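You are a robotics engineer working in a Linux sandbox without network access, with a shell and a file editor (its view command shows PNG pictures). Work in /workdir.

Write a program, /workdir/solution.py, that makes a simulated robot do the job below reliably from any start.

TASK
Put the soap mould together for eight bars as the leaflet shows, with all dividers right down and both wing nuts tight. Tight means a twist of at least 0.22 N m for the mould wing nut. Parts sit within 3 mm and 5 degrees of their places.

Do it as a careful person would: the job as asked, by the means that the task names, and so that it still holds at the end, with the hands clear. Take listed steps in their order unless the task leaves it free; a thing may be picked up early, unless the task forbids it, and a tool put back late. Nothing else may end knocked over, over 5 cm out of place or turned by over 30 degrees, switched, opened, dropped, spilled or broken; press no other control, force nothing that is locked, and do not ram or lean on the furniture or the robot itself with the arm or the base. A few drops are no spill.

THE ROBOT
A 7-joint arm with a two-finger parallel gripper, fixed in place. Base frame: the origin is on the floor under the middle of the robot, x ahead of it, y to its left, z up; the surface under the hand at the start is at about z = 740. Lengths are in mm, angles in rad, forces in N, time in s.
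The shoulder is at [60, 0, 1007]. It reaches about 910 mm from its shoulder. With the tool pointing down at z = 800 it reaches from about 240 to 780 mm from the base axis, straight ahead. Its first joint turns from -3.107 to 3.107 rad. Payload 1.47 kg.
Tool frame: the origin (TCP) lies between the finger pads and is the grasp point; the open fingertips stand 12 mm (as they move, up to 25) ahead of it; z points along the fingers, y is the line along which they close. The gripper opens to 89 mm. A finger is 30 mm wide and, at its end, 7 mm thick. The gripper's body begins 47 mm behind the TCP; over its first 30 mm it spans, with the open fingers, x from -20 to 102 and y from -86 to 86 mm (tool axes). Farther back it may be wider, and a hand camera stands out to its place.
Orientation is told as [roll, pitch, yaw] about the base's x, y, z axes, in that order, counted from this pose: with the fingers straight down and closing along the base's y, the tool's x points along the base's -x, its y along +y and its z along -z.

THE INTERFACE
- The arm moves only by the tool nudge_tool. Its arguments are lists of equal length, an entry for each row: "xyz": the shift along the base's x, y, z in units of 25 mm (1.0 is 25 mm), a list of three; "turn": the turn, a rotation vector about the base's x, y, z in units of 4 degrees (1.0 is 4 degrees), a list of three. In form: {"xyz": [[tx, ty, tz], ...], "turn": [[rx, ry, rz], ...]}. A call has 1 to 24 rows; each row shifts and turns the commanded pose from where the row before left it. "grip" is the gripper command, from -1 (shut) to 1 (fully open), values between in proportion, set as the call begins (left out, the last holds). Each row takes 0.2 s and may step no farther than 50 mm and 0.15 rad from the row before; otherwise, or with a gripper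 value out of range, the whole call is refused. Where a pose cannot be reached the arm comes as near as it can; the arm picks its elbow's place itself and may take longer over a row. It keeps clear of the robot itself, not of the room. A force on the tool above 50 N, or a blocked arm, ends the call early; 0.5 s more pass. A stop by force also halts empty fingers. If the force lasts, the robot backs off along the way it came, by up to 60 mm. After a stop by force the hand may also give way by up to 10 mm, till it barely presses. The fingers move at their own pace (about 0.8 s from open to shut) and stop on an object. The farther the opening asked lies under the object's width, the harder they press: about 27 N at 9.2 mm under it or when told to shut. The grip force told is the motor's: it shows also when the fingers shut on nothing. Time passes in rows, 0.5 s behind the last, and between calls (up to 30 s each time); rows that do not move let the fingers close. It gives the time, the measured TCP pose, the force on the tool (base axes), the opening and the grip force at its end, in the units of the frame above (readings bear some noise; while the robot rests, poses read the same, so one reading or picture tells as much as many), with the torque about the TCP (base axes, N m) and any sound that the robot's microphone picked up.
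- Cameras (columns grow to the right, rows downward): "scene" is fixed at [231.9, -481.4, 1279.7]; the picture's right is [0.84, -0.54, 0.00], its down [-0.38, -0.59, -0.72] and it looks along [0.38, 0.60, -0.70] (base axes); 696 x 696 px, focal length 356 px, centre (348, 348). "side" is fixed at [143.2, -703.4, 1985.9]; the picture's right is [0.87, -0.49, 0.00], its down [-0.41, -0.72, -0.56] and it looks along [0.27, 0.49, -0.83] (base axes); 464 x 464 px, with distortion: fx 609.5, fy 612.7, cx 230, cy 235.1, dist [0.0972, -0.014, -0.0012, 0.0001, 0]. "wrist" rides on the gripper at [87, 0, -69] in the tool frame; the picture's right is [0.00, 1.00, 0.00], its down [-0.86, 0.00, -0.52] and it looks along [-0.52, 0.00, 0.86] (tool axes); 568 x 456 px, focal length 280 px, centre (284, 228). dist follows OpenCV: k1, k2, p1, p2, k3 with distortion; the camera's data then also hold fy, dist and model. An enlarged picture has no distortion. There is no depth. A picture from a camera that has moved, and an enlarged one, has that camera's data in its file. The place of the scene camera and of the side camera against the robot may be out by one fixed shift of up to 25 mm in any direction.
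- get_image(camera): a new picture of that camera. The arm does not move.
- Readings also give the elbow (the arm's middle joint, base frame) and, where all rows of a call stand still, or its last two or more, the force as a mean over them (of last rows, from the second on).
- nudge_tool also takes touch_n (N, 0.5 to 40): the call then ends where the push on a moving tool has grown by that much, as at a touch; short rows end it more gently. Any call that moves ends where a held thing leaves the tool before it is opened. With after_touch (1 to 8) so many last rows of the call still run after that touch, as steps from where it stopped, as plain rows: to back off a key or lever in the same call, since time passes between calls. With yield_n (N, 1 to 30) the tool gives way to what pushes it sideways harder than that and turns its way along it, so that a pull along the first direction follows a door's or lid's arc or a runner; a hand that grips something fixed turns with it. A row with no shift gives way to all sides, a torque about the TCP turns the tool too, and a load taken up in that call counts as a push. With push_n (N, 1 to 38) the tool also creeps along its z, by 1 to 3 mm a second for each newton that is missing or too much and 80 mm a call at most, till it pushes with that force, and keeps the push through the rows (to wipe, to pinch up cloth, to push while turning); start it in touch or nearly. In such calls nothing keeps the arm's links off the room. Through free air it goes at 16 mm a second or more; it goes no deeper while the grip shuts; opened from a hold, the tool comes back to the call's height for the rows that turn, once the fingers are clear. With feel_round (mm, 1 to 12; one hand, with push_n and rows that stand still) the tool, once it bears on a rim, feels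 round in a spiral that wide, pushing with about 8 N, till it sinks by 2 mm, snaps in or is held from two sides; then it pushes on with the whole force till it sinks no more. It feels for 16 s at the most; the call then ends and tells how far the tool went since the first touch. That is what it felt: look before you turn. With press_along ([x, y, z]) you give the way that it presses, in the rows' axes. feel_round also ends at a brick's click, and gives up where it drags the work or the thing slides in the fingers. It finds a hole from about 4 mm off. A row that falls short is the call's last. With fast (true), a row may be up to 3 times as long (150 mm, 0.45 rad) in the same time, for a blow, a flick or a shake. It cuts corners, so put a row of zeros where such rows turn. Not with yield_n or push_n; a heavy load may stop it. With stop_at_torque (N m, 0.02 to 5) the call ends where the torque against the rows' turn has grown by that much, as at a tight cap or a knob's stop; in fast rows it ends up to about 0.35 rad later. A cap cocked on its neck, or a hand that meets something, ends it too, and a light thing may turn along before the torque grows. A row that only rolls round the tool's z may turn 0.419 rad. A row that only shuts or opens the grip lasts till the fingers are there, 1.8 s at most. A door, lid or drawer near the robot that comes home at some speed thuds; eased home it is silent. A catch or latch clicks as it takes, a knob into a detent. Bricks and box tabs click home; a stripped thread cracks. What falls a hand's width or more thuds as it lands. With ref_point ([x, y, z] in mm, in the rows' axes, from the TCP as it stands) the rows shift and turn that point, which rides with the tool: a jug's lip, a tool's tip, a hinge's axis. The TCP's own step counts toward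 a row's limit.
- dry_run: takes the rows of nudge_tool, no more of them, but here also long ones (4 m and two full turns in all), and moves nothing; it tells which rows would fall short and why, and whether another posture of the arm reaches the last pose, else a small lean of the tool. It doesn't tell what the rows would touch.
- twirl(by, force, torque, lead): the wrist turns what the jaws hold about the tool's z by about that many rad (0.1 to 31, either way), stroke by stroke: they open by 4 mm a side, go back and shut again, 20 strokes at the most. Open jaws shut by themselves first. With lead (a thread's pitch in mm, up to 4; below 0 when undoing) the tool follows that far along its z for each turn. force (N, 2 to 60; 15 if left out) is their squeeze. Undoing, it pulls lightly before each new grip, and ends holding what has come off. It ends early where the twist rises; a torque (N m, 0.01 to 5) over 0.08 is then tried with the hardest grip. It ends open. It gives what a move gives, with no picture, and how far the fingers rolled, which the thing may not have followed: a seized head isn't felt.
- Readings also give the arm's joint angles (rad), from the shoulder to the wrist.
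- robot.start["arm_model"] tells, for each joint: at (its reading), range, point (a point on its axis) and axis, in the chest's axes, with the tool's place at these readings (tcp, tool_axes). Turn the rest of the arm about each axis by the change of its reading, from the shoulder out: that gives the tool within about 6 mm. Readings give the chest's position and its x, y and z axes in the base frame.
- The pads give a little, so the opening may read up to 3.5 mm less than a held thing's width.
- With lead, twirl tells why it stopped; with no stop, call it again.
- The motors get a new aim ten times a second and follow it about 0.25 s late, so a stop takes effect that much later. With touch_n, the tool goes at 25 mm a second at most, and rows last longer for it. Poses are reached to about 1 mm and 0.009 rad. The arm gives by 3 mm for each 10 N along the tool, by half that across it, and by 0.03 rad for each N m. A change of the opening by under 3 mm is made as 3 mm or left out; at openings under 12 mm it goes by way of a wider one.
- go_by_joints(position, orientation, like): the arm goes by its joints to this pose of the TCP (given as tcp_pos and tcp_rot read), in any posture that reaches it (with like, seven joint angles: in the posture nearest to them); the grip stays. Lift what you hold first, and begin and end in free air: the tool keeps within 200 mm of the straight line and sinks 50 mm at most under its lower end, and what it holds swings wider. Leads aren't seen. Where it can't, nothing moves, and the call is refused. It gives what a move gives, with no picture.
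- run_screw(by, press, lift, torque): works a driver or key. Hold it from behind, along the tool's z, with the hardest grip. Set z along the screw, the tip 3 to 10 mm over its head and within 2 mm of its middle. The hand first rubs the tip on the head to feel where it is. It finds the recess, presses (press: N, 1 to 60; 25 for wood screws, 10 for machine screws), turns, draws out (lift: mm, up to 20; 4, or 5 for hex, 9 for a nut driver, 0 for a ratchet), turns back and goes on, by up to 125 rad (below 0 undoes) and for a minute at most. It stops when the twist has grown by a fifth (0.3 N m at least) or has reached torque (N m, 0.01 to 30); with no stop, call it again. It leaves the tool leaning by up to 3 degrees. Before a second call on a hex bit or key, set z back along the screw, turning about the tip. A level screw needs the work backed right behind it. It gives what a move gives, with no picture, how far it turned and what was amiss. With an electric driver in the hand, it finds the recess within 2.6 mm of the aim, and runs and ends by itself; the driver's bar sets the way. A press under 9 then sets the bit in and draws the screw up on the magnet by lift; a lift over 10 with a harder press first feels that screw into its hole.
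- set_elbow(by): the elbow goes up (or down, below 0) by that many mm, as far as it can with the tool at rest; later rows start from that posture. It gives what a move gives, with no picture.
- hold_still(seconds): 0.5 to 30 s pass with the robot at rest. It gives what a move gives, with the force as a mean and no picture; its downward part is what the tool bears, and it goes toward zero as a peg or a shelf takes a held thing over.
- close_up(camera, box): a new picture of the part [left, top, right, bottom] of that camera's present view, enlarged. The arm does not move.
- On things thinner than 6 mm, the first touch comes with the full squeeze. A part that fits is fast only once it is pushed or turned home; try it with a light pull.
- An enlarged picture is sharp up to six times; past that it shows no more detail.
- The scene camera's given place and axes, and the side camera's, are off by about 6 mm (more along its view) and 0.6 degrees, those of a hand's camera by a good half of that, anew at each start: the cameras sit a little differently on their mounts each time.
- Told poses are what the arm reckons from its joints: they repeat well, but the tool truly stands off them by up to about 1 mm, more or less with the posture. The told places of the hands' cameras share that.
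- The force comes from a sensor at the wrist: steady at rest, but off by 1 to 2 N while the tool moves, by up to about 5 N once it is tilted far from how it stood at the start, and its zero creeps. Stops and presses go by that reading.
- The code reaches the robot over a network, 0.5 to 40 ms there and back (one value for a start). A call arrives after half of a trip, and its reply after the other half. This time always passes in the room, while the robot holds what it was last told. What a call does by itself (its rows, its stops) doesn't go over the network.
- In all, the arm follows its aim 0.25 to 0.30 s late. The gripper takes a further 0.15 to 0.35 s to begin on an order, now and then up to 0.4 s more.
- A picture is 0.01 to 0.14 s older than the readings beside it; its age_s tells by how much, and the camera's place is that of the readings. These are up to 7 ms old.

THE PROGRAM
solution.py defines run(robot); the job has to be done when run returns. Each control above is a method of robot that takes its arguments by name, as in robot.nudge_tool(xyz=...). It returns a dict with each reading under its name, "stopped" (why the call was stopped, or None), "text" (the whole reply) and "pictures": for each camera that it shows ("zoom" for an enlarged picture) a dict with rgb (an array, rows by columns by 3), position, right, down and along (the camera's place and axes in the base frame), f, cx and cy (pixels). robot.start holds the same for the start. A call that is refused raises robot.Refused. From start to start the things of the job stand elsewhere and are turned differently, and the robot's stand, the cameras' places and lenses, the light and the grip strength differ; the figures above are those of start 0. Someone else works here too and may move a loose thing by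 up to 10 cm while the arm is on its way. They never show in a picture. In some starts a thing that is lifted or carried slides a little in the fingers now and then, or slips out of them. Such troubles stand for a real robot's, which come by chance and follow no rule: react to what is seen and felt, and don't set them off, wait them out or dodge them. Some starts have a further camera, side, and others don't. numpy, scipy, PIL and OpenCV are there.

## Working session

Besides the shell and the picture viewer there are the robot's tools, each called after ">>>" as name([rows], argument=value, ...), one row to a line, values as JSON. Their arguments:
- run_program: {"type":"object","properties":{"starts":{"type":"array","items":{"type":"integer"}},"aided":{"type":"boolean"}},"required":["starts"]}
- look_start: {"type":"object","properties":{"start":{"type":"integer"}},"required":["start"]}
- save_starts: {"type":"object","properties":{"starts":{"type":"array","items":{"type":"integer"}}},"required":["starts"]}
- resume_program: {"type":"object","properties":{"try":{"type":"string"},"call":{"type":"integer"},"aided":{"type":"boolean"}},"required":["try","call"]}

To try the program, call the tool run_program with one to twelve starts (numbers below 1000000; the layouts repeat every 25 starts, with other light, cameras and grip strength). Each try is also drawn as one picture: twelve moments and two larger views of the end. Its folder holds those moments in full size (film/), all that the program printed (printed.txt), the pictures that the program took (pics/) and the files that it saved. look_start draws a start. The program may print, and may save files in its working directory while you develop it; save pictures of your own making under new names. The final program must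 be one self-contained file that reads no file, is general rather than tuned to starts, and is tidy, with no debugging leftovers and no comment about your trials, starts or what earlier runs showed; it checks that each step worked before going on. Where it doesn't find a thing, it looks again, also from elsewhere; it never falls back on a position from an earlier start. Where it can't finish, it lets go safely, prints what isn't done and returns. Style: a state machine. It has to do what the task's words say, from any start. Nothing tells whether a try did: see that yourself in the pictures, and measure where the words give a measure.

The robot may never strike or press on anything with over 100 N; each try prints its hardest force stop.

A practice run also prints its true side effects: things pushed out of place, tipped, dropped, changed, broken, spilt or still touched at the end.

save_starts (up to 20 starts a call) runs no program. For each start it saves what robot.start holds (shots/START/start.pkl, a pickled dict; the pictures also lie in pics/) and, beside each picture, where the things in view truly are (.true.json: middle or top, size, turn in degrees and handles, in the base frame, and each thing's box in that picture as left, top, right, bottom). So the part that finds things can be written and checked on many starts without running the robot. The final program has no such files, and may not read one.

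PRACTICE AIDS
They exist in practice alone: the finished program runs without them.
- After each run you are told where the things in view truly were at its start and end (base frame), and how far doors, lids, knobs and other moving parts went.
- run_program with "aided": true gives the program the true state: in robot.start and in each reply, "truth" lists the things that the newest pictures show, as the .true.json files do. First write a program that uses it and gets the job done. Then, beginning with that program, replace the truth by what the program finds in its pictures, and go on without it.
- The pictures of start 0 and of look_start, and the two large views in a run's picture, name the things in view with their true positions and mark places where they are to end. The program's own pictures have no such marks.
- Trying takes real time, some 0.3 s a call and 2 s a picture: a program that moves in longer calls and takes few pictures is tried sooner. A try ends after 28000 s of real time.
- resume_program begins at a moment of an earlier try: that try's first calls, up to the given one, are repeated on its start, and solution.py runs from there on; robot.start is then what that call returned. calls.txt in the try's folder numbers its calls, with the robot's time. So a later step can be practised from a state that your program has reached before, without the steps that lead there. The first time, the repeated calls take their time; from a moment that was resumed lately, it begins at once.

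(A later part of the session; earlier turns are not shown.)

>>> run_program(starts=[19,24,44,49,48,36])

```text
start 19: the program ran to its end; ended at 1601 s after 1008 calls; force stops 0; side effects: none; picture: runs/060_start19/film.png
truly, at the start (base frame, mm): soap mould base middle [726.0, -45.0, 786.0], turned -20.0 degrees; long mould side middle [535.0, 232.0, 774.0], turned -90.0 degrees; long mould side middle [417.0, 52.0, 768.0], turned -59.0 degrees; short mould end middle [585.0, -287.0, 771.0], turned -180.0 degrees; short mould end middle [585.0, -463.0, 771.0], turned 0.0 degrees; long divider middle [585.0, 232.0, 771.0], turned -90.0 degrees; cross divider middle [585.0, -331.0, 771.0], turned 0.0 degrees; cross divider middle [585.0, -375.0, 771.0], turned 0.0 degrees; cross divider middle [585.0, -419.0, 771.0], turned 0.0 degrees; teal clamp bar middle [739.0, 245.0, 750.0], turned 66.0 degrees; teal clamp bar middle [796.0, -303.0, 750.0], turned -66.0 degrees; mould wing nut middle [359.0, -447.0, 748.0], turned 142.0 degrees; mould wing nut middle [432.0, -308.0, 748.0], turned 85.0 degrees
truly, at the end (base frame, mm): soap mould base middle [635.0, -48.0, 786.0], turned -38.0 degrees; long mould side middle [677.0, 5.0, 783.0], turned 142.0 degrees; long mould side middle [594.0, -101.0, 783.0], turned -38.0 degrees; short mould end middle [551.0, 19.0, 786.0], turned -128.0 degrees; short mould end middle [721.0, -114.0, 786.0], turned 52.0 degrees; long divider middle [636.0, -48.0, 786.0], turned 142.0 degrees; cross divider middle [676.0, -80.0, 786.0], turned 52.0 degrees; cross divider middle [636.0, -47.0, 786.0], turned -128.0 degrees; cross divider middle [595.0, -16.0, 786.0], turned 52.0 degrees; teal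 clamp bar middle [539.0, 28.0, 813.0], turned 52.0 degrees; teal clamp bar middle [731.0, -122.0, 813.0], turned 52.0 degrees; mould wing nut middle [732.0, -123.0, 832.0], turned -125.0 degrees; mould wing nut middle [539.0, 27.0, 832.0], turned -121.0 degrees; soap mould leaflet middle [1014.0, -80.0, 873.0], turned -90.0 degrees
Setback: the cross divider has to be gripped anew
Setback: the cross divider has to be gripped anew
Setback: the part has left the fingers
Setback: the cross divider has been wedged
Setback: the cross divider has to be gripped anew
Setback: the fingers have not closed on the clamp bar
The mould is together.

start 24: the program ran to its end; ended at 1282 s after 785 calls; force stops 0; side effects: none; picture: runs/060_start24/film.png
truly, at the start (base frame, mm): soap mould base middle [586.0, 12.0, 786.0], turned 10.0 degrees; long mould side middle [485.0, 332.0, 774.0], turned -90.0 degrees; long mould side middle [592.0, 297.0, 775.0], turned 80.0 degrees; short mould end middle [535.0, -187.0, 771.0], turned -180.0 degrees; short mould end middle [535.0, -363.0, 771.0], turned 0.0 degrees; long divider middle [535.0, 332.0, 771.0], turned -90.0 degrees; cross divider middle [535.0, -231.0, 771.0], turned 0.0 degrees; cross divider middle [535.0, -275.0, 771.0], turned 0.0 degrees; cross divider middle [535.0, -319.0, 771.0], turned 0.0 degrees; teal clamp bar middle [791.0, 273.0, 750.0], turned 176.0 degrees; teal clamp bar middle [674.0, -372.0, 750.0], turned 67.0 degrees; mould wing nut middle [354.0, -483.0, 748.0], turned -62.0 degrees; mould wing nut middle [517.0, -533.0, 748.0], turned -161.0 degrees
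truly, at the end (base frame, mm): soap mould base middle [586.0, 12.0, 786.0], turned 10.0 degrees; long mould side middle [574.0, 79.0, 783.0], turned -170.0 degrees; long mould side middle [598.0, -54.0, 783.0], turned 10.0 degrees; short mould end middle [692.0, 32.0, 786.0], turned 100.0 degrees; short mould end middle [479.0, -6.0, 786.0], turned -80.0 degrees; long divider middle [586.0, 13.0, 786.0], turned -170.0 degrees; cross divider middle [637.0, 22.0, 786.0], turned 100.0 degrees; cross divider middle [535.0, 3.0, 786.0], turned -80.0 degrees; cross divider middle [586.0, 13.0, 786.0], turned -80.0 degrees; teal clamp bar middle [466.0, -9.0, 813.0], turned -80.0 degrees; teal clamp bar middle [705.0, 34.0, 813.0], turned 100.0 degrees; mould wing nut middle [706.0, 34.0, 832.0], turned -89.0 degrees; mould wing nut middle [465.0, -9.0, 832.0], turned -116.0 degrees; soap mould leaflet middle [929.0, -2.0, 873.0], turned -90.0 degrees
Setback: the long side has been wedged
Setback: the part has left the fingers
Setback: the long side has been wedged
Setback: the long side has to be gripped anew
The mould is together.

start 44: the program ran to its end; ended at 1379 s after 899 calls; force stops 0; side effects: none; picture: runs/060_start44/film.png
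truly, at the start (base frame, mm): soap mould base middle [726.0, -45.0, 786.0], turned -20.0 degrees; long mould side middle [535.0, 232.0, 774.0], turned -90.0 degrees; long mould side middle [417.0, 52.0, 768.0], turned -59.0 degrees; short mould end middle [585.0, -287.0, 771.0], turned -180.0 degrees; short mould end middle [585.0, -463.0, 771.0], turned 0.0 degrees; long divider middle [585.0, 232.0, 771.0], turned -90.0 degrees; cross divider middle [585.0, -331.0, 771.0], turned 0.0 degrees; cross divider middle [585.0, -375.0, 771.0], turned 0.0 degrees; cross divider middle [585.0, -419.0, 771.0], turned 0.0 degrees; teal clamp bar middle [739.0, 245.0, 750.0], turned 66.0 degrees; teal clamp bar middle [796.0, -303.0, 750.0], turned -66.0 degrees; mould wing nut middle [359.0, -447.0, 748.0], turned 142.0 degrees; mould wing nut middle [432.0, -308.0, 748.0], turned 85.0 degrees
truly, at the end (base frame, mm): soap mould base middle [636.0, -51.0, 786.0], turned -36.0 degrees; long mould side middle [676.0, 3.0, 783.0], turned 144.0 degrees; long mould side middle [597.0, -106.0, 783.0], turned -36.0 degrees; short mould end middle [549.0, 12.0, 786.0], turned -126.0 degrees; short mould end middle [724.0, -114.0, 786.0], turned 54.0 degrees; long divider middle [637.0, -51.0, 786.0], turned 144.0 degrees; cross divider middle [679.0, -82.0, 786.0], turned -126.0 degrees; cross divider middle [594.0, -21.0, 786.0], turned 54.0 degrees; cross divider middle [637.0, -51.0, 786.0], turned 54.0 degrees; teal clamp bar middle [539.0, 21.0, 813.0], turned 54.0 degrees; teal clamp bar middle [735.0, -123.0, 813.0], turned 58.0 degrees; mould wing nut middle [735.0, -123.0, 832.0], turned -129.0 degrees; mould wing nut middle [537.0, 20.0, 832.0], turned -112.0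 degrees; soap mould leaflet middle [1014.0, -80.0, 873.0], turned -90.0 degrees
Setback: the wing nut is not down yet
The mould is together.

start 49: the program ran to its end; ended at 1600 s after 975 calls; force stops 0; side effects: none; picture: runs/060_start49/film.png
truly, at the start (base frame, mm): soap mould base middle [586.0, 12.0, 786.0], turned 10.0 degrees; long mould side middle [485.0, 332.0, 774.0], turned -90.0 degrees; long mould side middle [592.0, 297.0, 775.0], turned 80.0 degrees; short mould end middle [535.0, -187.0, 771.0], turned -180.0 degrees; short mould end middle [535.0, -363.0, 771.0], turned 0.0 degrees; long divider middle [535.0, 332.0, 771.0], turned -90.0 degrees; cross divider middle [535.0, -231.0, 771.0], turned 0.0 degrees; cross divider middle [535.0, -275.0, 771.0], turned 0.0 degrees; cross divider middle [535.0, -319.0, 771.0], turned 0.0 degrees; teal clamp bar middle [791.0, 273.0, 750.0], turned 176.0 degrees; teal clamp bar middle [674.0, -372.0, 750.0], turned 67.0 degrees; mould wing nut middle [354.0, -483.0, 748.0], turned -62.0 degrees; mould wing nut middle [517.0, -533.0, 748.0], turned -161.0 degrees
truly, at the end (base frame, mm): soap mould base middle [584.0, 13.0, 786.0], turned 10.0 degrees; long mould side middle [572.0, 79.0, 783.0], turned -170.0 degrees; long mould side middle [596.0, -53.0, 783.0], turned 10.0 degrees; short mould end middle [690.0, 32.0, 786.0], turned 100.0 degrees; short mould end middle [478.0, -6.0, 786.0], turned -80.0 degrees; long divider middle [584.0, 13.0, 786.0], turned -170.0 degrees; cross divider middle [533.0, 4.0, 786.0], turned 100.0 degrees; cross divider middle [636.0, 23.0, 786.0], turned -80.0 degrees; cross divider middle [585.0, 13.0, 786.0], turned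 100.0 degrees; teal clamp bar middle [704.0, 34.0, 813.0], turned 100.0 degrees; teal clamp bar middle [463.0, -9.0, 813.0], turned 101.0 degrees; mould wing nut middle [704.0, 34.0, 832.0], turned -114.0 degrees; mould wing nut middle [464.0, -9.0, 832.0], turned -117.0 degrees; soap mould leaflet middle [929.0, -2.0, 873.0], turned -90.0 degrees
Setback: the part has left the fingers
Setback: the long side has been wedged
Setback: a long side has no room round it for the fingers
Setback: the part has left the fingers
Setback: the part has left the fingers
Setback: a cross divider has no room round it for the fingers
Setback: the part has left the fingers
The mould is together.

start 48: the program ran to its end; ended at 1206 s after 743 calls; force stops 0; side effects: none; picture: runs/060_start48/film.png
truly, at the start (base frame, mm): soap mould base middle [700.0, -4.0, 786.0], turned -92.0 degrees; long mould side middle [378.0, 343.0, 768.0], turned -134.0 degrees; long mould side middle [585.0, 332.0, 774.0], turned 90.0 degrees; short mould end middle [535.0, -187.0, 771.0], turned -180.0 degrees; short mould end middle [535.0, -363.0, 771.0], turned 0.0 degrees; long divider middle [535.0, 332.0, 771.0], turned -90.0 degrees; cross divider middle [535.0, -231.0, 771.0], turned 0.0 degrees; cross divider middle [535.0, -275.0, 771.0], turned 0.0 degrees; cross divider middle [535.0, -319.0, 771.0], turned 0.0 degrees; teal clamp bar middle [703.0, 236.0, 750.0], turned 148.0 degrees; teal clamp bar middle [764.0, -360.0, 750.0], turned -34.0 degrees; mould wing nut middle [382.0, -438.0, 748.0], turned -96.0 degrees; mould wing nut middle [553.0, -399.0, 748.0], turned -80.0 degrees
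truly, at the end (base frame, mm): soap mould base middle [681.0, -8.0, 786.0], turned -99.0 degrees; long mould side middle [615.0, 2.0, 783.0], turned -99.0 degrees; long mould side middle [748.0, -18.0, 783.0], turned 81.0 degrees; short mould end middle [699.0, 98.0, 786.0], turned 171.0 degrees; short mould end middle [665.0, -115.0, 786.0], turned -9.0 degrees; long divider middle [681.0, -8.0, 786.0], turned -99.0 degrees; cross divider middle [682.0, -8.0, 786.0], turned -9.0 degrees; cross divider middle [690.0, 43.0, 786.0], turned -9.0 degrees; cross divider middle [673.0, -60.0, 786.0], turned -9.0 degrees; teal clamp bar middle [662.0, -128.0, 813.0], turned 171.0 degrees; teal clamp bar middle [701.0, 113.0, 813.0], turned -9.0 degrees; mould wing nut middle [662.0, -129.0, 832.0], turned -137.0 degrees; mould wing nut middle [700.0, 112.0, 832.0], turned -85.0 degrees; soap mould leaflet middle [942.0, -12.0, 873.0], turned -89.0 degrees
The mould is together.

start 36: the program ran to its end; ended at 1214 s after 785 calls; force stops 0; side effects: none; picture: runs/060_start36/film.png
truly, at the start (base frame, mm): soap mould base middle [655.0, -10.0, 786.0], turned 8.0 degrees; long mould side middle [406.0, 245.0, 768.0], turned -101.0 degrees; long mould side middle [585.0, 332.0, 774.0], turned 90.0 degrees; short mould end middle [535.0, -187.0, 771.0], turned -180.0 degrees; short mould end middle [535.0, -363.0, 771.0], turned 0.0 degrees; long divider middle [535.0, 332.0, 771.0], turned -90.0 degrees; cross divider middle [535.0, -231.0, 771.0], turned 0.0 degrees; cross divider middle [535.0, -275.0, 771.0], turned 0.0 degrees; cross divider middle [535.0, -319.0, 771.0], turned 0.0 degrees; teal clamp bar middle [712.0, 243.0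, 750.0], turned -21.0 degrees; teal clamp bar middle [718.0, -301.0, 750.0], turned -137.0 degrees; mould wing nut middle [464.0, -431.0, 748.0], turned -34.0 degrees; mould wing nut middle [541.0, -472.0, 749.0], turned -21.0 degrees
truly, at the end (base frame, mm): soap mould base middle [621.0, -15.0, 786.0], turned 8.0 degrees; long mould side middle [612.0, 51.0, 783.0], turned -171.0 degrees; long mould side middle [631.0, -81.0, 783.0], turned 8.0 degrees; short mould end middle [728.0, 0.0, 786.0], turned 98.0 degrees; short mould end middle [514.0, -31.0, 786.0], turned -82.0 degrees; long divider middle [621.0, -15.0, 786.0], turned -172.0 degrees; cross divider middle [570.0, -23.0, 786.0], turned -82.0 degrees; cross divider middle [673.0, -8.0, 786.0], turned -82.0 degrees; cross divider middle [621.0, -15.0, 786.0], turned -82.0 degrees; teal clamp bar middle [501.0, -33.0, 813.0], turned -82.0 degrees; teal clamp bar middle [742.0, 3.0, 813.0], turned 98.0 degrees; mould wing nut middle [500.0, -33.0, 832.0], turned -119.0 degrees; mould wing nut middle [742.0, 3.0, 832.0], turned 88.0 degrees; soap mould leaflet middle [933.0, 16.0, 873.0], turned -91.0 degrees
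Setback: a clamp bar is not where it was
Setback: the wing nut is not down yet
The mould is together.
```

```bash
cd /workdir && for r in 060_start24 060_start49 060_start19; do echo "=== $r"; W=150 ./lg runs/$r | grep -v "best v\|rect" | grep -B5 -A5 "touch=38" | grep -v "^--" | head -48; done
```

```text
=== 060_start24
== take #75
 #76 n2 p 592.7 295.4 835.4 F -0.4 0.0 0.1 M 0.00 -0.07 0.01 o27.7 e -0.7 -0.6 -0.3
 #77 n10 touch=5 p 593.4 296.0 800.0 F -0.3 0.1 0.3 M -0.03 -0.06 0.01 o27.7 e 0.0 0.0 0.3
 #78 n1 grip=-1.0 p 593.0 296.4 800.1 F -1.0 0.9 0.6 M -0.03 -0.01 0.00 o13.9 e -0.4 0.4 0.4
 #79 n5 touch=15 p 593.0 296.8 800.3 F -0.5 1.1 0.2 M -0.03 -0.05 -0.01 o13.9 TOUCH3: e -0.4 0.8 -0.0
 #80 n24 touch=38.0 p 592.4 290.3 830.4 F 8.7 0.7 -24.7 M -0.19 -0.21 0.09 o13.9 e -1.0 -5.7 -17.9
!! Setback: the long side has been wedged
== recover #80
 #81 h secon=0.5 p 592.4 290.2 830.8 F 8.4 0.3 -24.1 M -0.19 -0.17 0.09 o13.9 
 #82 n15 touch=8 p 593.8 296.5 860.1 F -0.3 -0.2 0.5 M 0.04 -0.07 0.01 o0.0 stopped in row 3: the held thing left the tool; the commanded pose is now 
!! Setback: the part has left the fingers
== take #105
 #106 n2 p 598.3 315.9 842.7 F -0.4 0.1 0.2 M -0.02 -0.06 0.01 o28.4 e 0.1 0.5 -0.5
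 #107 n9 touch=5 p 597.1 319.1 807.2 F -0.3 0.0 0.2 M -0.02 -0.05 0.01 o28.4 e -0.3 0.5 -0.2
 #108 n1 grip=-1.0 p 597.9 319.2 807.5 F 1.3 1.5 0.3 M 0.05 -0.26 0.03 o13.9 e 0.5 0.6 0.1
 #109 n5 touch=15 p 597.8 319.1 807.7 F 3.5 2.3 0.0 M 0.02 -0.26 0.01 o13.9 TOUCH3: e 0.4 0.5 -0.0
 #110 n24 touch=38.0 p 596.7 318.9 855.8 F -0.2 -0.1 -1.4 M 0.03 -0.05 0.00 o13.9 e -0.7 0.3 0.1
!! Setback: the long side has been wedged
== recover #110
 #111 h secon=0.5 p 596.7 318.9 855.6 F -0.3 -0.1 -1.4 M 0.03 -0.05 0.00 o13.9 
 #112 n15 touch=8 p 597.1 318.6 915.9 F -0.2 -0.2 -1.5 M 0.06 -0.04 0.00 o13.9 e -0.3 0.0 0.2
== reset_grip #112
=== 060_start49
== take #76
 #77 n2 p 592.0 296.9 835.3 F 0.5 0.3 0.1 M -0.02 0.07 0.00 o27.5 e 0.2 0.5 -0.0
 #78 n10 touch=5 p 591.8 296.6 799.6 F 0.2 0.5 -0.4 M -0.06 0.03 0.00 o27.5 e 0.1 0.3 0.3
 #79 n1 grip=-1.0 p 591.8 296.8 799.5 F 0.6 1.0 -0.4 M -0.06 0.01 -0.02 o14.1 e 0.1 0.5 0.2
 #80 n5 touch=15 p 591.9 297.4 799.9 F 0.4 0.9 -0.3 M -0.03 0.00 0.01 o14.1 TOUCH3: e 0.2 1.1 -0.0
 #81 n24 touch=38.0 p 592.6 296.5 849.5 F -0.1 0.3 0.1 M -0.05 -0.01 -0.01 o0.0 stopped in row 24: the held thing left the tool; the commanded pose is
!! Setback: the part has left the fingers
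== recover #81
 #82 h secon=0.5 p 592.3 296.4 849.6 F 0.0 0.1 0.2 M -0.02 0.01 -0.01 o0.0 
 #83 n1 p 592.2 296.4 849.5 F -0.1 0.0 0.1 M 0.01 -0.01 0.00 o0.0 e -0.4 -0.1 -0.1
 #84 n1 grip=-0.82 p 592.2 296.4 849.5 F 0.1 0.0 0.1 M 0.00 0.02 -0.01 o8.0 e -0.4 -0.1 -0.1
== take #102
 #103 n2 p 596.6 318.5 841.2 F 0.2 0.2 0.2 M -0.02 0.03 0.00 o28.3 e 0.3 -0.0 0.1
 #104 n9 touch=5 p 596.2 321.0 804.8 F 0.3 0.3 0.0 M -0.04 0.05 0.00 o28.3 e -0.0 0.4 -0.3
 #105 n1 grip=-1.0 p 596.2 321.0 804.7 F 1.1 0.1 0.0 M 0.00 -0.04 -0.02 o14.1 e -0.0 0.4 -0.4
 #106 n5 touch=15 p 596.2 321.0 805.1 F -0.1 -0.3 0.4 M -0.05 -0.12 0.01 o14.1 TOUCH4: e -0.0 0.4 -0.0
 #107 n24 touch=38.0 p 593.3 314.2 841.8 F 2.9 -3.3 -22.9 M -0.10 -0.13 0.78 o14.5 e -2.9 -6.4 -11.3
!! Setback: the long side has been wedged
== recover #107
 #108 h secon=0.5 p 593.5 313.7 843.3 F 1.7 -5.1 -20.1 M -0.05 -0.14 0.80 o14.5 
 #109 n15 touch=8 p 593.8 314.1 868.2 F 0.4 0.0 0.4 M 0.04 0.03 -0.01 o14.1 TOUCH6: e -2.4 -6.5 -0.0
 #110 n1 p 592.3 312.9 864.1 F 0.1 0.1 -1.6 M 0.02 0.02 0.00 o14.1 e -3.9 -7.7 -4.1
=== 060_start19
== take #594
 #595 n2 p 559.8 -422.8 828.3 F 0.0 -0.1 0.2 M 0.01 0.00 0.02 o17.6 e -0.1 0.5 0.2
 #596 n9 touch=5 p 559.4 -418.1 792.7 F 0.7 -0.3 0.3 M 0.03 0.09 0.03 o17.6 e -0.6 0.0 0.2
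 #597 n1 grip=-1.0 p 558.6 -421.4 792.6 F -0.1 -3.2 0.4 M -0.65 0.05 0.04 o5.7 e -1.4 -3.3 0.1
 #598 n5 touch=15 p 558.2 -421.8 797.8 F -6.0 5.2 7.6 M -0.59 -0.13 -0.01 o4.8 TOUCH4: e -1.8 -3.7 -0.0
 #599 n24 touch=38.0 p 558.7 -421.0 841.7 F 0.8 -0.1 0.0 M 0.01 0.12 0.02 o4.0 e -1.3 -2.9 -4.1
!! Setback: the cross divider has been wedged
== recover #599
 #600 h secon=0.5 p 558.7 -420.9 841.2 F 0.7 -0.4 0.1 M 0.05 0.10 0.02 o4.0 
 #601 n15 touch=8 p 558.2 -421.3 901.4 F 0.1 -0.2 0.3 M 0.01 0.02 0.01 o4.0 e -1.8 -3.2 -4.4
== reset_grip #601
```

```bash
cd /workdir && grep -n "^==\|!!" runs/060_start44/log.txt | tail -42 | cut -c1-80 | tr '\n' ' '; echo; grep -n "fit v.*CB [0-9]" runs/060_start44/log.txt | sed 's/\(^[0-9]*:\) *fit \(v[^]]*]\).*CD [^;]*;/\1\2/' | cut -c1-220; tail -6 runs/060_start44/log.txt; echo; grep -h "^a clamp bar" runs/0[3-6]*/log.txt | awk '{v=$NF; sub(/]/,"",v); print int(v*2+100.5)/2-50}' | sort -n | uniq -c | tr '\n' ' '
```

```text
646:== sink #487 652:== press_home #492 665:== choose #503 666:== approach #503 CB c1.3 seat 673:== take #509 678:== carry #513 688:== thread_bar #521 694:== sink #525 701:== choose #531 702:== approach #531 CB c5.3 seat 707:== take #535 712:== carry #539 726:== thread_bar #551 732:== sink #555 738:== choose #560 739:== study_nut #560 749:== take_nut #569 761:== put_nut_down #580 769:== choose #587 770:== study_nut #587 778:== take_nut #594 790:== carry_nut #605 811:== start_nut #624 815:== screw #627 871:== tighten #682 894:== choose #704 895:== study_nut #704 905:== take_nut #713 918:== put_nut_down #725 926:== choose #732 927:== study_nut #732 936:== take_nut #740 948:== carry_nut #751 969:== start_nut #770 973:== screw #773 984:== tighten #783 1034:!! Setback: the wing nut is not down yet 1035:== screw #832 1077:==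 tighten #873 1101:== choose #896 1102:== finish #896 1107:!! The mould is together. 
725:v[102] CB 0/0 e0 d[0. 0. 0. 0. 0. 0.]; CB* 92/92 e13 d[ 0.09  0.   -0.    0.   -0.    0.  ]
729:v[103] CB 0/0 e0 d[0. 0. 0. 0. 0. 0.]; CB* 91/92 e12 d[-0.13 -0.04  0.   -0.   -0.   -0.01]
795:v[110] CB 93/110 e17 d[ 0.65 -0.86 -0.   -0.03 -0.01 -0.01]; CB 11/12 e6 d[ 0.26 -0.06  0.03  0.   -0.   -0.01]
953:v[118] CB 0/0 e0 d[0. 0. 0. 0. 0. 0.]; CB 96/102 e14 d[ 0.15 -0.22 -0.04 -0.03 -0.01 -0.01]
1106:v[120] CB 81/88 e14 d[ 0.32  0.1  -0.01  0.02 -0.    0.05]; CB 21/109 e11 d[-0.29  0.02 -0.    0.    0.   -0.01]
a cross divider [-0.04 -0.26 -0.07 | -0.02 -0.01 -0.01]
a clamp bar [0.97 -0.76 -0.02 | -0.01 -0.01 0.04]
a clamp bar [0.41 -0.28 -0.01 | -0.03 -0.01 -0.03]
a wing nut [0.00 0.00 -0.00 | 0.07 0.03 84.03]
a wing nut [-0.00 0.00 -0.00 | 0.09 0.10 66.60]
cpu 67.508203982 MB 326
      1 -1.5       2 -1      14 -0.5      86 0      21 0.5       2 1 
```

```bash
cd /workdir; wc -l src/*; sed -n 973,1101p runs/060_start44/log.txt | cut -c1-170
```

```text
   101 src/a_geometry.py
   146 src/b_shapes.py
   284 src/c_fit.py
   185 src/d_find.py
    87 src/d_nut.py
   275 src/e_arm.py
   409 src/f_plan.py
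    85 src/f_plan_nut.py
   344 src/g_bench.py
   795 src/h_job.py
  2711 total
== screw #773
 #774 n1 grip=-0.01 p 737.2 -119.3 858.0 F -0.4 0.3 -0.8 M -0.04 -0.04 -0.01 o43.7  e 1.2 1.8 -2.7
 #775 n1  p 736.7 -120.6 847.1 F -0.2 -0.1 -0.7 M 0.01 -0.01 0.00 o43.7  e 1.6 2.0 -2.8
 #776 n9  p 736.8 -120.9 846.6 F -0.4 0.1 -1.0 M -0.02 -0.05 0.01 o43.7  e 1.7 1.7 -3.3
 #777 n1 grip=-1.0 p 736.7 -121.0 848.8 F -2.7 -0.3 2.7 M 0.04 0.01 0.01 o15.5  e 1.6 1.6 -1.1
 #778 n16 stop_=0.12 p 736.2 -122.4 848.7 F -1.0 -1.7 2.5 M 0.00 0.00 0.05 o15.5  e 1.1 0.2 -1.2
 #779 n1 grip=-0.01 p 736.1 -122.5 848.6 F 0.1 0.3 -1.1 M -0.05 0.03 0.00 o44.3  e 1.0 0.1 -1.3
 #780 n1  p 736.4 -120.2 846.6 F 0.0 0.3 -0.9 M -0.04 0.00 0.00 o44.3  e 1.2 2.4 -3.3
 #781 n9  p 737.2 -120.9 847.3 F 0.1 0.1 -0.2 M -0.03 0.03 0.00 o44.3  e 2.0 1.7 -2.6
 #782 n1 grip=-1.0 p 737.3 -120.9 848.9 F -1.7 0.1 2.2 M 0.07 0.07 -0.01 o15.5  e 2.1 1.7 -1.0
 #783 n16 stop_=0.12 p 736.7 -122.4 848.7 F 0.6 -0.7 0.1 M -0.03 -0.04 -0.03 o14.9 TORQ14: e 0.0 0.0 0.0
== tighten #783
 #784 n1  p 736.7 -122.4 848.7 F 0.5 0.0 -0.7 M -0.07 0.05 0.04 o14.9  e -0.0 0.1 0.0
 #785 n1  p 736.6 -122.4 848.7 F 0.0 0.0 -0.7 M 0.01 -0.02 0.07 o14.9  e -0.1 0.2 0.0
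 #786 n1  p 736.6 -122.4 848.7 F -0.3 -0.3 -0.4 M 0.04 0.03 0.07 o14.9  e -0.1 0.2 0.0
 #787 n1  p 736.6 -122.4 848.7 F 0.0 0.0 0.0 M -0.03 0.04 0.08 o14.9  e -0.1 0.3 0.0
 #788 n1  p 736.6 -122.4 848.7 F -0.1 -0.3 -0.7 M 0.01 -0.01 0.11 o14.9  e -0.1 0.4 0.0
 #789 n1  p 736.6 -122.4 848.7 F -0.2 0.5 -0.7 M -0.08 0.00 0.14 o14.9  e -0.1 0.5 0.0
 #790 n1  p 736.6 -122.4 848.7 F -0.4 0.4 -0.6 M 0.05 -0.02 0.16 o14.9  e -0.1 0.6 0.0
 #791 n1  p 736.5 -122.4 848.7 F 0.3 2.2 -0.9 M -0.08 0.04 0.16 o14.9  e -0.2 0.6 0.0
 #792 n1  p 736.5 -122.4 848.7 F -0.9 3.4 0.7 M -0.03 0.02 0.15 o14.9  e -0.1 0.7 0.0
 #793 n1  p 736.5 -122.4 848.7 F 0.5 3.1 -0.2 M 0.04 0.05 0.13 o14.9  e -0.1 0.8 0.0
 #794 n1  p 736.5 -122.4 848.7 F 0.3 3.6 -0.5 M -0.03 0.05 0.12 o14.9  e -0.1 0.9 0.0
 #795 n1  p 736.5 -122.4 848.7 F -0.1 2.7 -0.8 M -0.01 -0.01 0.14 o14.9  e -0.1 0.9 0.0
 #796 n1 grip=-0.01 p 736.3 -123.4 848.5 F -0.3 0.5 -0.6 M -0.07 -0.04 0.01 o43.7  e -0.3 -0.1 -0.2
 #797 n1  p 735.2 -122.2 849.5 F -0.4 -0.3 -0.7 M 0.04 -0.04 0.01 o43.7  e 0.0 0.4 -0.4
 #798 n9  p 735.7 -122.2 849.8 F -0.3 -0.1 -0.8 M 0.01 -0.03 0.02 o43.7  e 0.5 0.4 -0.1
 #799 n1 grip=-1.0 p 735.6 -123.0 849.6 F 0.9 -1.1 -0.7 M -0.01 0.03 0.00 o14.9  e 0.4 -0.4 -0.3
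 #800 n1  p 735.5 -123.0 849.6 F -0.5 -0.7 0.4 M 0.01 -0.06 0.04 o14.9  e 0.3 -0.4 -0.3
 #801 n1  p 735.4 -122.9 849.6 F -0.5 -0.3 -0.6 M -0.01 -0.03 0.03 o14.9  e 0.2 -0.3 -0.3
 #802 n1  p 735.4 -122.9 849.6 F -0.3 -0.5 -0.5 M -0.01 -0.01 0.04 o14.9  e 0.2 -0.3 -0.3
 #803 n1  p 735.3 -122.8 849.5 F -0.4 -0.3 -0.8 M 0.02 0.00 0.03 o14.9  e 0.1 -0.2 -0.4
 #804 n1  p 735.3 -122.8 849.5 F 0.0 0.4 -0.9 M 0.00 0.04 0.04 o14.9  e 0.1 -0.2 -0.4
 #805 n1  p 735.2 -122.7 849.5 F -0.5 0.4 -0.4 M -0.02 -0.05 0.03 o14.9  e 0.0 -0.1 -0.4
 #806 n1  p 735.2 -122.7 849.5 F -0.2 -0.3 -0.7 M 0.02 0.01 0.04 o14.9  e 0.0 -0.1 -0.4
 #807 n1  p 735.2 -122.6 849.5 F -0.4 0.3 -1.0 M -0.03 -0.04 0.03 o14.9  e 0.0 0.0 -0.4
 #808 n1  p 735.1 -122.6 849.5 F -0.4 0.6 -1.3 M -0.05 -0.03 0.02 o14.9  e -0.1 0.0 -0.4
 #809 n1  p 735.1 -122.5 849.5 F -0.4 0.4 -0.7 M -0.05 -0.02 0.03 o14.9  e -0.1 0.1 -0.4
 #810 n1  p 735.3 -122.1 849.4 F 0.0 -0.1 -0.6 M 0.01 0.00 0.02 o14.9  e 0.1 0.5 -0.5
 #811 n1  p 735.2 -122.1 849.4 F -0.2 0.7 -0.4 M -0.03 -0.02 0.02 o14.9  e 0.0 0.5 -0.5
 #812 n1  p 735.2 -122.0 849.4 F 0.0 0.6 -0.6 M -0.02 0.01 0.03 o14.9  e 0.0 0.6 -0.5
 #813 n1  p 735.2 -121.9 849.4 F 0.0 0.2 -0.8 M -0.03 0.02 0.02 o14.9  e 0.0 0.7 -0.5
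 #814 n1  p 735.2 -121.8 849.3 F -0.3 0.3 -0.5 M -0.05 -0.01 0.03 o14.9  e 0.0 0.8 -0.6
 #815 n1  p 735.2 -121.8 849.3 F -0.3 0.3 -0.5 M 0.01 -0.02 0.04 o14.9  e 0.0 0.8 -0.6
 #816 n1  p 735.2 -121.7 849.3 F -0.7 2.6 -0.2 M -0.09 -0.10 0.03 o14.9  e 0.0 0.9 -0.6
 #817 n1  p 735.1 -121.7 849.3 F 0.5 2.6 -0.7 M -0.01 0.04 0.03 o14.9  e -0.1 0.9 -0.6
 #818 n1  p 735.1 -121.6 849.3 F 0.3 2.8 -0.7 M -0.05 -0.01 0.05 o14.9  e -0.1 1.0 -0.6
 #819 n1  p 735.2 -121.6 849.3 F 0.0 3.1 -0.8 M 0.07 -0.08 0.03 o14.9  e 0.0 1.0 -0.6
 #820 n1  p 735.3 -121.6 849.3 F 0.6 2.6 -0.5 M -0.03 -0.05 0.04 o14.9  e 0.1 1.0 -0.6
 #821 n1  p 735.3 -121.5 849.3 F 0.6 2.9 -0.7 M -0.09 -0.07 0.02 o14.9  e 0.1 1.1 -0.6
 #822 n1  p 735.3 -121.4 849.3 F 0.6 3.0 -0.7 M 0.02 -0.09 0.04 o14.9  e 0.1 1.2 -0.6
 #823 n1  p 735.3 -121.4 849.3 F 0.6 3.3 -0.3 M -0.04 -0.08 0.03 o14.9  e 0.1 1.2 -0.6
 #824 n1  p 735.3 -121.3 849.3 F 0.6 3.3 -0.6 M -0.01 -0.07 0.05 o14.9  e 0.1 1.3 -0.6
 #825 n1  p 735.4 -121.2 849.3 F 0.5 2.9 -0.9 M 0.20 -0.13 0.03 o14.9  e 0.2 1.4 -0.6
 #826 n1  p 735.4 -121.2 849.3 F 0.4 3.4 -0.6 M -0.04 -0.05 0.04 o14.9  e 0.2 1.4 -0.6
 #827 n1  p 735.4 -121.1 849.3 F 0.5 3.0 -0.4 M -0.03 -0.06 0.03 o14.9  e 0.2 1.5 -0.6
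 #828 n1  p 735.4 -121.1 849.3 F 0.1 3.5 -0.8 M -0.02 -0.07 0.04 o14.9  e 0.2 1.5 -0.6
 #829 n1  p 735.4 -120.9 849.2 F 0.1 3.2 -0.7 M 0.17 -0.09 0.02 o14.9  e 0.2 1.7 -0.7
 #830 n1  p 735.5 -121.0 849.2 F 0.4 4.3 -0.7 M -0.01 -0.12 0.04 o14.9  e 0.3 1.6 -0.7
 #831 n1  p 735.6 -121.0 849.2 F 0.7 4.4 -0.6 M -0.04 -0.04 0.03 o14.9  e 0.4 1.6 -0.7
 #832 n1  p 735.6 -120.9 849.1 F 0.8 4.7 -0.6 M 0.08 -0.07 0.03 o14.9  e 0.4 1.7 -0.8
!! Setback: the wing nut is not down yet
== screw #832
 #833 n7 stop_=0.12 p 735.8 -123.2 849.2 F 2.0 1.5 -0.8 M -0.09 -0.17 0.01 o14.9  e 0.6 -0.6 -0.7
 #834 n1 grip=-0.01 p 735.1 -122.6 850.1 F 0.0 0.3 -0.8 M -0.05 0.01 0.00 o43.7  e -0.1 0.0 0.2
 #835 n1  p 735.1 -122.5 850.0 F -0.1 0.3 -0.6 M -0.06 0.00 0.00 o43.7  e -0.1 0.3 0.1
 #836 n9  p 735.1 -122.2 849.9 F 0.0 0.6 -0.8 M -0.10 0.02 0.01 o43.7  e -0.1 0.6 -0.0
 #837 n1 grip=-1.0 p 735.6 -122.9 849.9 F -0.1 -0.5 -0.7 M -0.01 -0.03 0.02 o14.9  e 0.4 -0.1 -0.0
 #838 n16 stop_=0.12 p 734.4 -125.7 849.6 F -0.1 -3.1 -0.6 M 0.00 -0.01 0.02 o14.9  e -0.8 -2.9 -0.3
 #839 n1 grip=-0.01 p 734.9 -122.5 849.8 F 0.0 0.3 -0.5 M -0.06 0.01 0.00 o43.7  e -0.3 0.3 -0.1
 #840 n1  p 734.9 -122.6 849.7 F -0.3 0.2 -0.5 M -0.03 -0.02 -0.01 o43.7  e -0.3 0.4 -0.2
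 #841 n9  p 735.3 -122.8 850.2 F -0.2 0.1 -0.3 M 0.00 -0.03 -0.01 o43.7  e 0.1 0.2 0.3
 #842 n1 grip=-1.0 p 735.2 -123.2 849.9 F 1.0 -0.8 -0.6 M 0.02 -0.04 -0.02 o14.9  e -0.0 -0.2 -0.0
 #843 n16 stop_=0.12 p 734.6 -124.9 849.5 F -0.7 -2.8 -0.4 M 0.00 -0.05 0.03 o14.9  e -0.6 -1.9 -0.4
 #844 n1 grip=-0.01 p 734.7 -123.0 849.5 F -0.4 0.5 -0.5 M -0.07 -0.05 -0.01 o44.0  e -0.5 -0.0 -0.4
 #845 n1  p 734.7 -123.0 849.4 F -0.4 0.4 -0.5 M -0.07 -0.05 -0.02 o44.0  e -0.4 0.1 -0.5
 #846 n9  p 735.1 -122.9 849.4 F 0.0 0.3 -0.8 M -0.04 0.02 0.00 o44.0  e -0.0 0.2 -0.5
 #847 n1 grip=-1.0 p 735.2 -123.0 849.4 F 0.3 -0.2 -0.7 M -0.05 -0.04 -0.02 o14.9  e 0.1 0.1 -0.5
 #848 n16 stop_=0.12 p 734.3 -125.2 848.9 F -0.4 -3.2 -0.7 M 0.02 -0.08 0.03 o14.9  e -0.8 -2.1 -1.0
 #849 n1 grip=-0.01 p 735.6 -123.1 849.8 F -0.2 -0.3 -0.8 M 0.03 -0.02 -0.01 o44.0  e 0.5 0.0 -0.1
 #850 n1  p 735.6 -123.1 849.8 F -0.1 0.1 -0.7 M -0.01 0.01 0.00 o44.0  e 0.5 0.2 -0.1
 #851 n9  p 735.1 -122.8 850.3 F 0.2 -0.3 -0.7 M 0.02 0.05 0.01 o44.0  e -0.0 0.5 0.4
 #852 n1 grip=-1.0 p 735.3 -123.3 849.2 F -0.4 0.4 -0.9 M -0.09 -0.01 -0.02 o14.9  e 0.2 -0.0 -0.7
 #853 n16 stop_=0.12 p 734.6 -124.8 848.9 F -0.6 -4.4 -0.8 M 0.04 -0.05 0.02 o14.9  e -0.5 -1.5 -1.0
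 #854 n1 grip=-0.01 p 734.6 -124.8 848.9 F -0.1 0.2 -0.8 M -0.04 0.00 0.00 o44.0  e -0.5 -1.5 -1.0
 #855 n1  p 734.6 -123.5 850.0 F 0.0 0.3 -0.6 M -0.04 0.01 0.00 o44.0  e -0.5 0.1 0.1
 #856 n9  p 735.3 -123.3 849.7 F 0.0 0.4 -0.5 M -0.05 -0.01 0.01 o44.0  e 0.2 0.3 -0.2
 #857 n1 grip=-1.0 p 734.9 -123.8 849.4 F 0.0 -0.1 -0.6 M -0.01 -0.02 0.00 o14.9  e -0.2 -0.2 -0.5
 #858 n16 stop_=0.12 p 734.5 -124.4 849.1 F -1.0 -2.9 -0.9 M 0.00 -0.07 0.03 o14.9  e -0.6 -0.8 -0.8
 #859 n1 grip=-0.01 p 734.9 -123.2 850.1 F -0.1 0.2 -0.6 M -0.04 0.00 0.00 o44.0  e -0.2 0.4 0.2
 #860 n1  p 734.9 -123.2 850.1 F -0.4 0.3 -0.9 M -0.05 -0.04 0.00 o44.0  e -0.1 0.6 0.2
 #861 n9  p 735.1 -123.3 850.2 F -0.4 0.3 -0.8 M -0.05 -0.03 0.01 o44.0  e 0.1 0.5 0.3
 #862 n1 grip=-1.0 p 735.2 -123.1 849.8 F -0.5 0.3 -0.8 M -0.02 0.04 -0.02 o14.9  e 0.2 0.7 -0.1
 #863 n16 stop_=0.12 p 734.5 -124.7 849.3 F 0.3 -3.5 -0.4 M 0.05 0.02 0.03 o14.9  e -0.5 -0.9 -0.6
 #864 n1 grip=-0.01 p 734.8 -123.3 850.1 F 0.0 0.3 -0.7 M -0.05 0.03 0.00 o44.0  e -0.2 0.5 0.2
 #865 n1  p 734.8 -123.4 850.0 F 0.2 0.2 -0.7 M -0.03 0.06 -0.01 o44.0  e -0.3 0.6 0.1
 #866 n9  p 734.9 -124.1 849.2 F -0.1 0.4 -0.5 M -0.06 0.00 0.00 o44.0  e -0.2 -0.1 -0.7
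 #867 n1 grip=-1.0 p 734.8 -124.1 849.6 F -1.2 0.2 -0.9 M -0.02 -0.06 -0.02 o14.9  e -0.3 -0.1 -0.3
 #868 n16 stop_=0.12 p 735.0 -124.1 849.2 F 0.8 -0.1 0.0 M -0.05 -0.02 -0.02 o14.9  e -0.1 -0.1 -0.7
 #869 n1 grip=-0.01 p 735.1 -124.0 849.8 F -0.1 -0.1 -1.0 M 0.01 -0.01 0.00 o44.0  e 0.0 -0.0 -0.1
 #870 n1  p 735.1 -124.1 849.4 F 0.2 0.2 -0.7 M -0.03 0.06 0.00 o44.0  e -0.1 -0.1 -0.5
 #871 n9  p 735.1 -123.5 849.4 F -0.5 0.4 -1.0 M -0.08 -0.05 0.00 o44.0  e -0.1 0.5 -0.5
 #872 n1 grip=-1.0 p 735.1 -123.4 850.0 F -1.1 0.6 0.9 M -0.01 -0.02 0.02 o14.9  e -0.1 0.6 0.1
 #873 n16 stop_=0.12 p 734.8 -124.4 849.6 F -1.0 -1.1 -0.8 M 0.02 -0.08 -0.10 o14.9 TORQ15: e 0.0 0.0 0.0
== tighten #873
 #874 n1  p 734.8 -124.4 849.6 F -0.6 -0.7 -0.7 M 0.04 -0.04 0.09 o14.9  e 0.0 -0.0 0.0
 #875 n1  p 734.8 -124.4 849.6 F -1.2 -0.2 -0.1 M -0.15 0.01 0.12 o14.9  e 0.0 -0.0 0.0
 #876 n1  p 734.8 -124.4 849.6 F -0.1 -0.4 -0.6 M 0.03 -0.03 0.12 o14.9  e 0.1 -0.1 0.0
 #877 n1  p 734.8 -124.3 849.6 F -0.1 -0.6 -0.4 M 0.11 -0.06 0.15 o14.9  e 0.1 0.0 0.0
 #878 n1  p 734.8 -124.3 849.6 F -0.5 0.0 -0.5 M 0.02 -0.08 0.14 o14.9  e 0.1 -0.0 0.0
 #879 n1  p 734.8 -124.4 849.6 F -0.5 -0.1 -0.2 M -0.15 0.07 0.16 o14.9  e 0.1 -0.1 0.0
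 #880 n1  p 734.8 -124.3 849.6 F -0.1 -0.2 -0.5 M 0.09 -0.03 0.23 o14.9  e 0.1 -0.1 0.0
 #881 n1  p 734.7 -124.3 849.6 F -0.4 0.2 -0.3 M 0.03 -0.04 0.26 o14.9  e 0.0 -0.1 0.0
 #882 n1  p 734.7 -124.3 849.6 F 0.4 0.2 -0.6 M -0.11 0.11 0.25 o14.9  e 0.0 -0.1 0.0
 #883 n1 grip=-0.01 p 734.7 -124.3 849.5 F -0.1 0.4 -0.7 M -0.06 0.00 0.00 o44.0  e 0.0 -0.1 -0.1
 #884 n1  p 734.7 -124.4 849.5 F 0.1 -0.2 -0.8 M 0.03 0.04 -0.01 o44.0  e -0.5 -0.4 -0.4
 #885 n9  p 735.0 -124.1 850.1 F -0.5 -0.2 -0.4 M 0.03 -0.06 0.00 o44.0  e -0.2 -0.1 0.2
 #886 n1 grip=-1.0 p 734.8 -123.8 850.1 F -0.8 0.3 -0.4 M 0.09 -0.01 0.14 o14.9  e -0.4 0.2 0.2
 #887 n1  p 734.8 -123.8 850.1 F -1.0 0.1 0.0 M 0.05 0.05 0.19 o14.9  e -0.4 0.2 0.2
 #888 n1  p 734.8 -123.8 850.1 F 0.3 -0.3 -1.0 M 0.15 -0.11 0.31 o14.9  e -0.4 0.2 0.2
 #889 n1  p 734.8 -123.8 850.1 F -1.4 -0.1 0.1 M -0.02 0.02 0.25 o14.9  e -0.4 0.2 0.2
 #890 n1  p 734.8 -123.8 850.1 F 0.1 -0.5 -0.8 M 0.04 -0.13 0.34 o14.9  e -0.4 0.2 0.2
 #891 n1  p 734.8 -123.8 850.1 F 1.1 0.2 -0.6 M -0.09 -0.03 0.40 o15.2  e -0.4 0.2 0.2
 #892 n1  p 734.8 -123.8 850.0 F -1.3 0.0 0.0 M 0.17 -0.03 0.30 o15.2  e -0.4 0.2 0.1
 #893 n1  p 734.8 -123.8 850.0 F -1.1 -0.2 0.1 M 0.13 0.02 0.33 o15.2  e -0.4 0.2 0.1
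 #894 n1  p 734.8 -123.8 850.0 F 1.2 -0.2 -0.6 M -0.11 0.05 0.32 o15.2  e -0.4 0.2 0.0
 #895 n1 grip=-0.01 p 734.8 -123.9 850.0 F 0.1 -0.3 -0.4 M 0.04 0.05 0.00 o44.0  e -0.4 0.1 0.0
 #896 n6  p 734.7 -123.9 904.1 F 0.3 0.2 -1.3 M -0.04 0.05 -0.01 o44.0  e -0.5 0.1 -0.9
== choose #896
```

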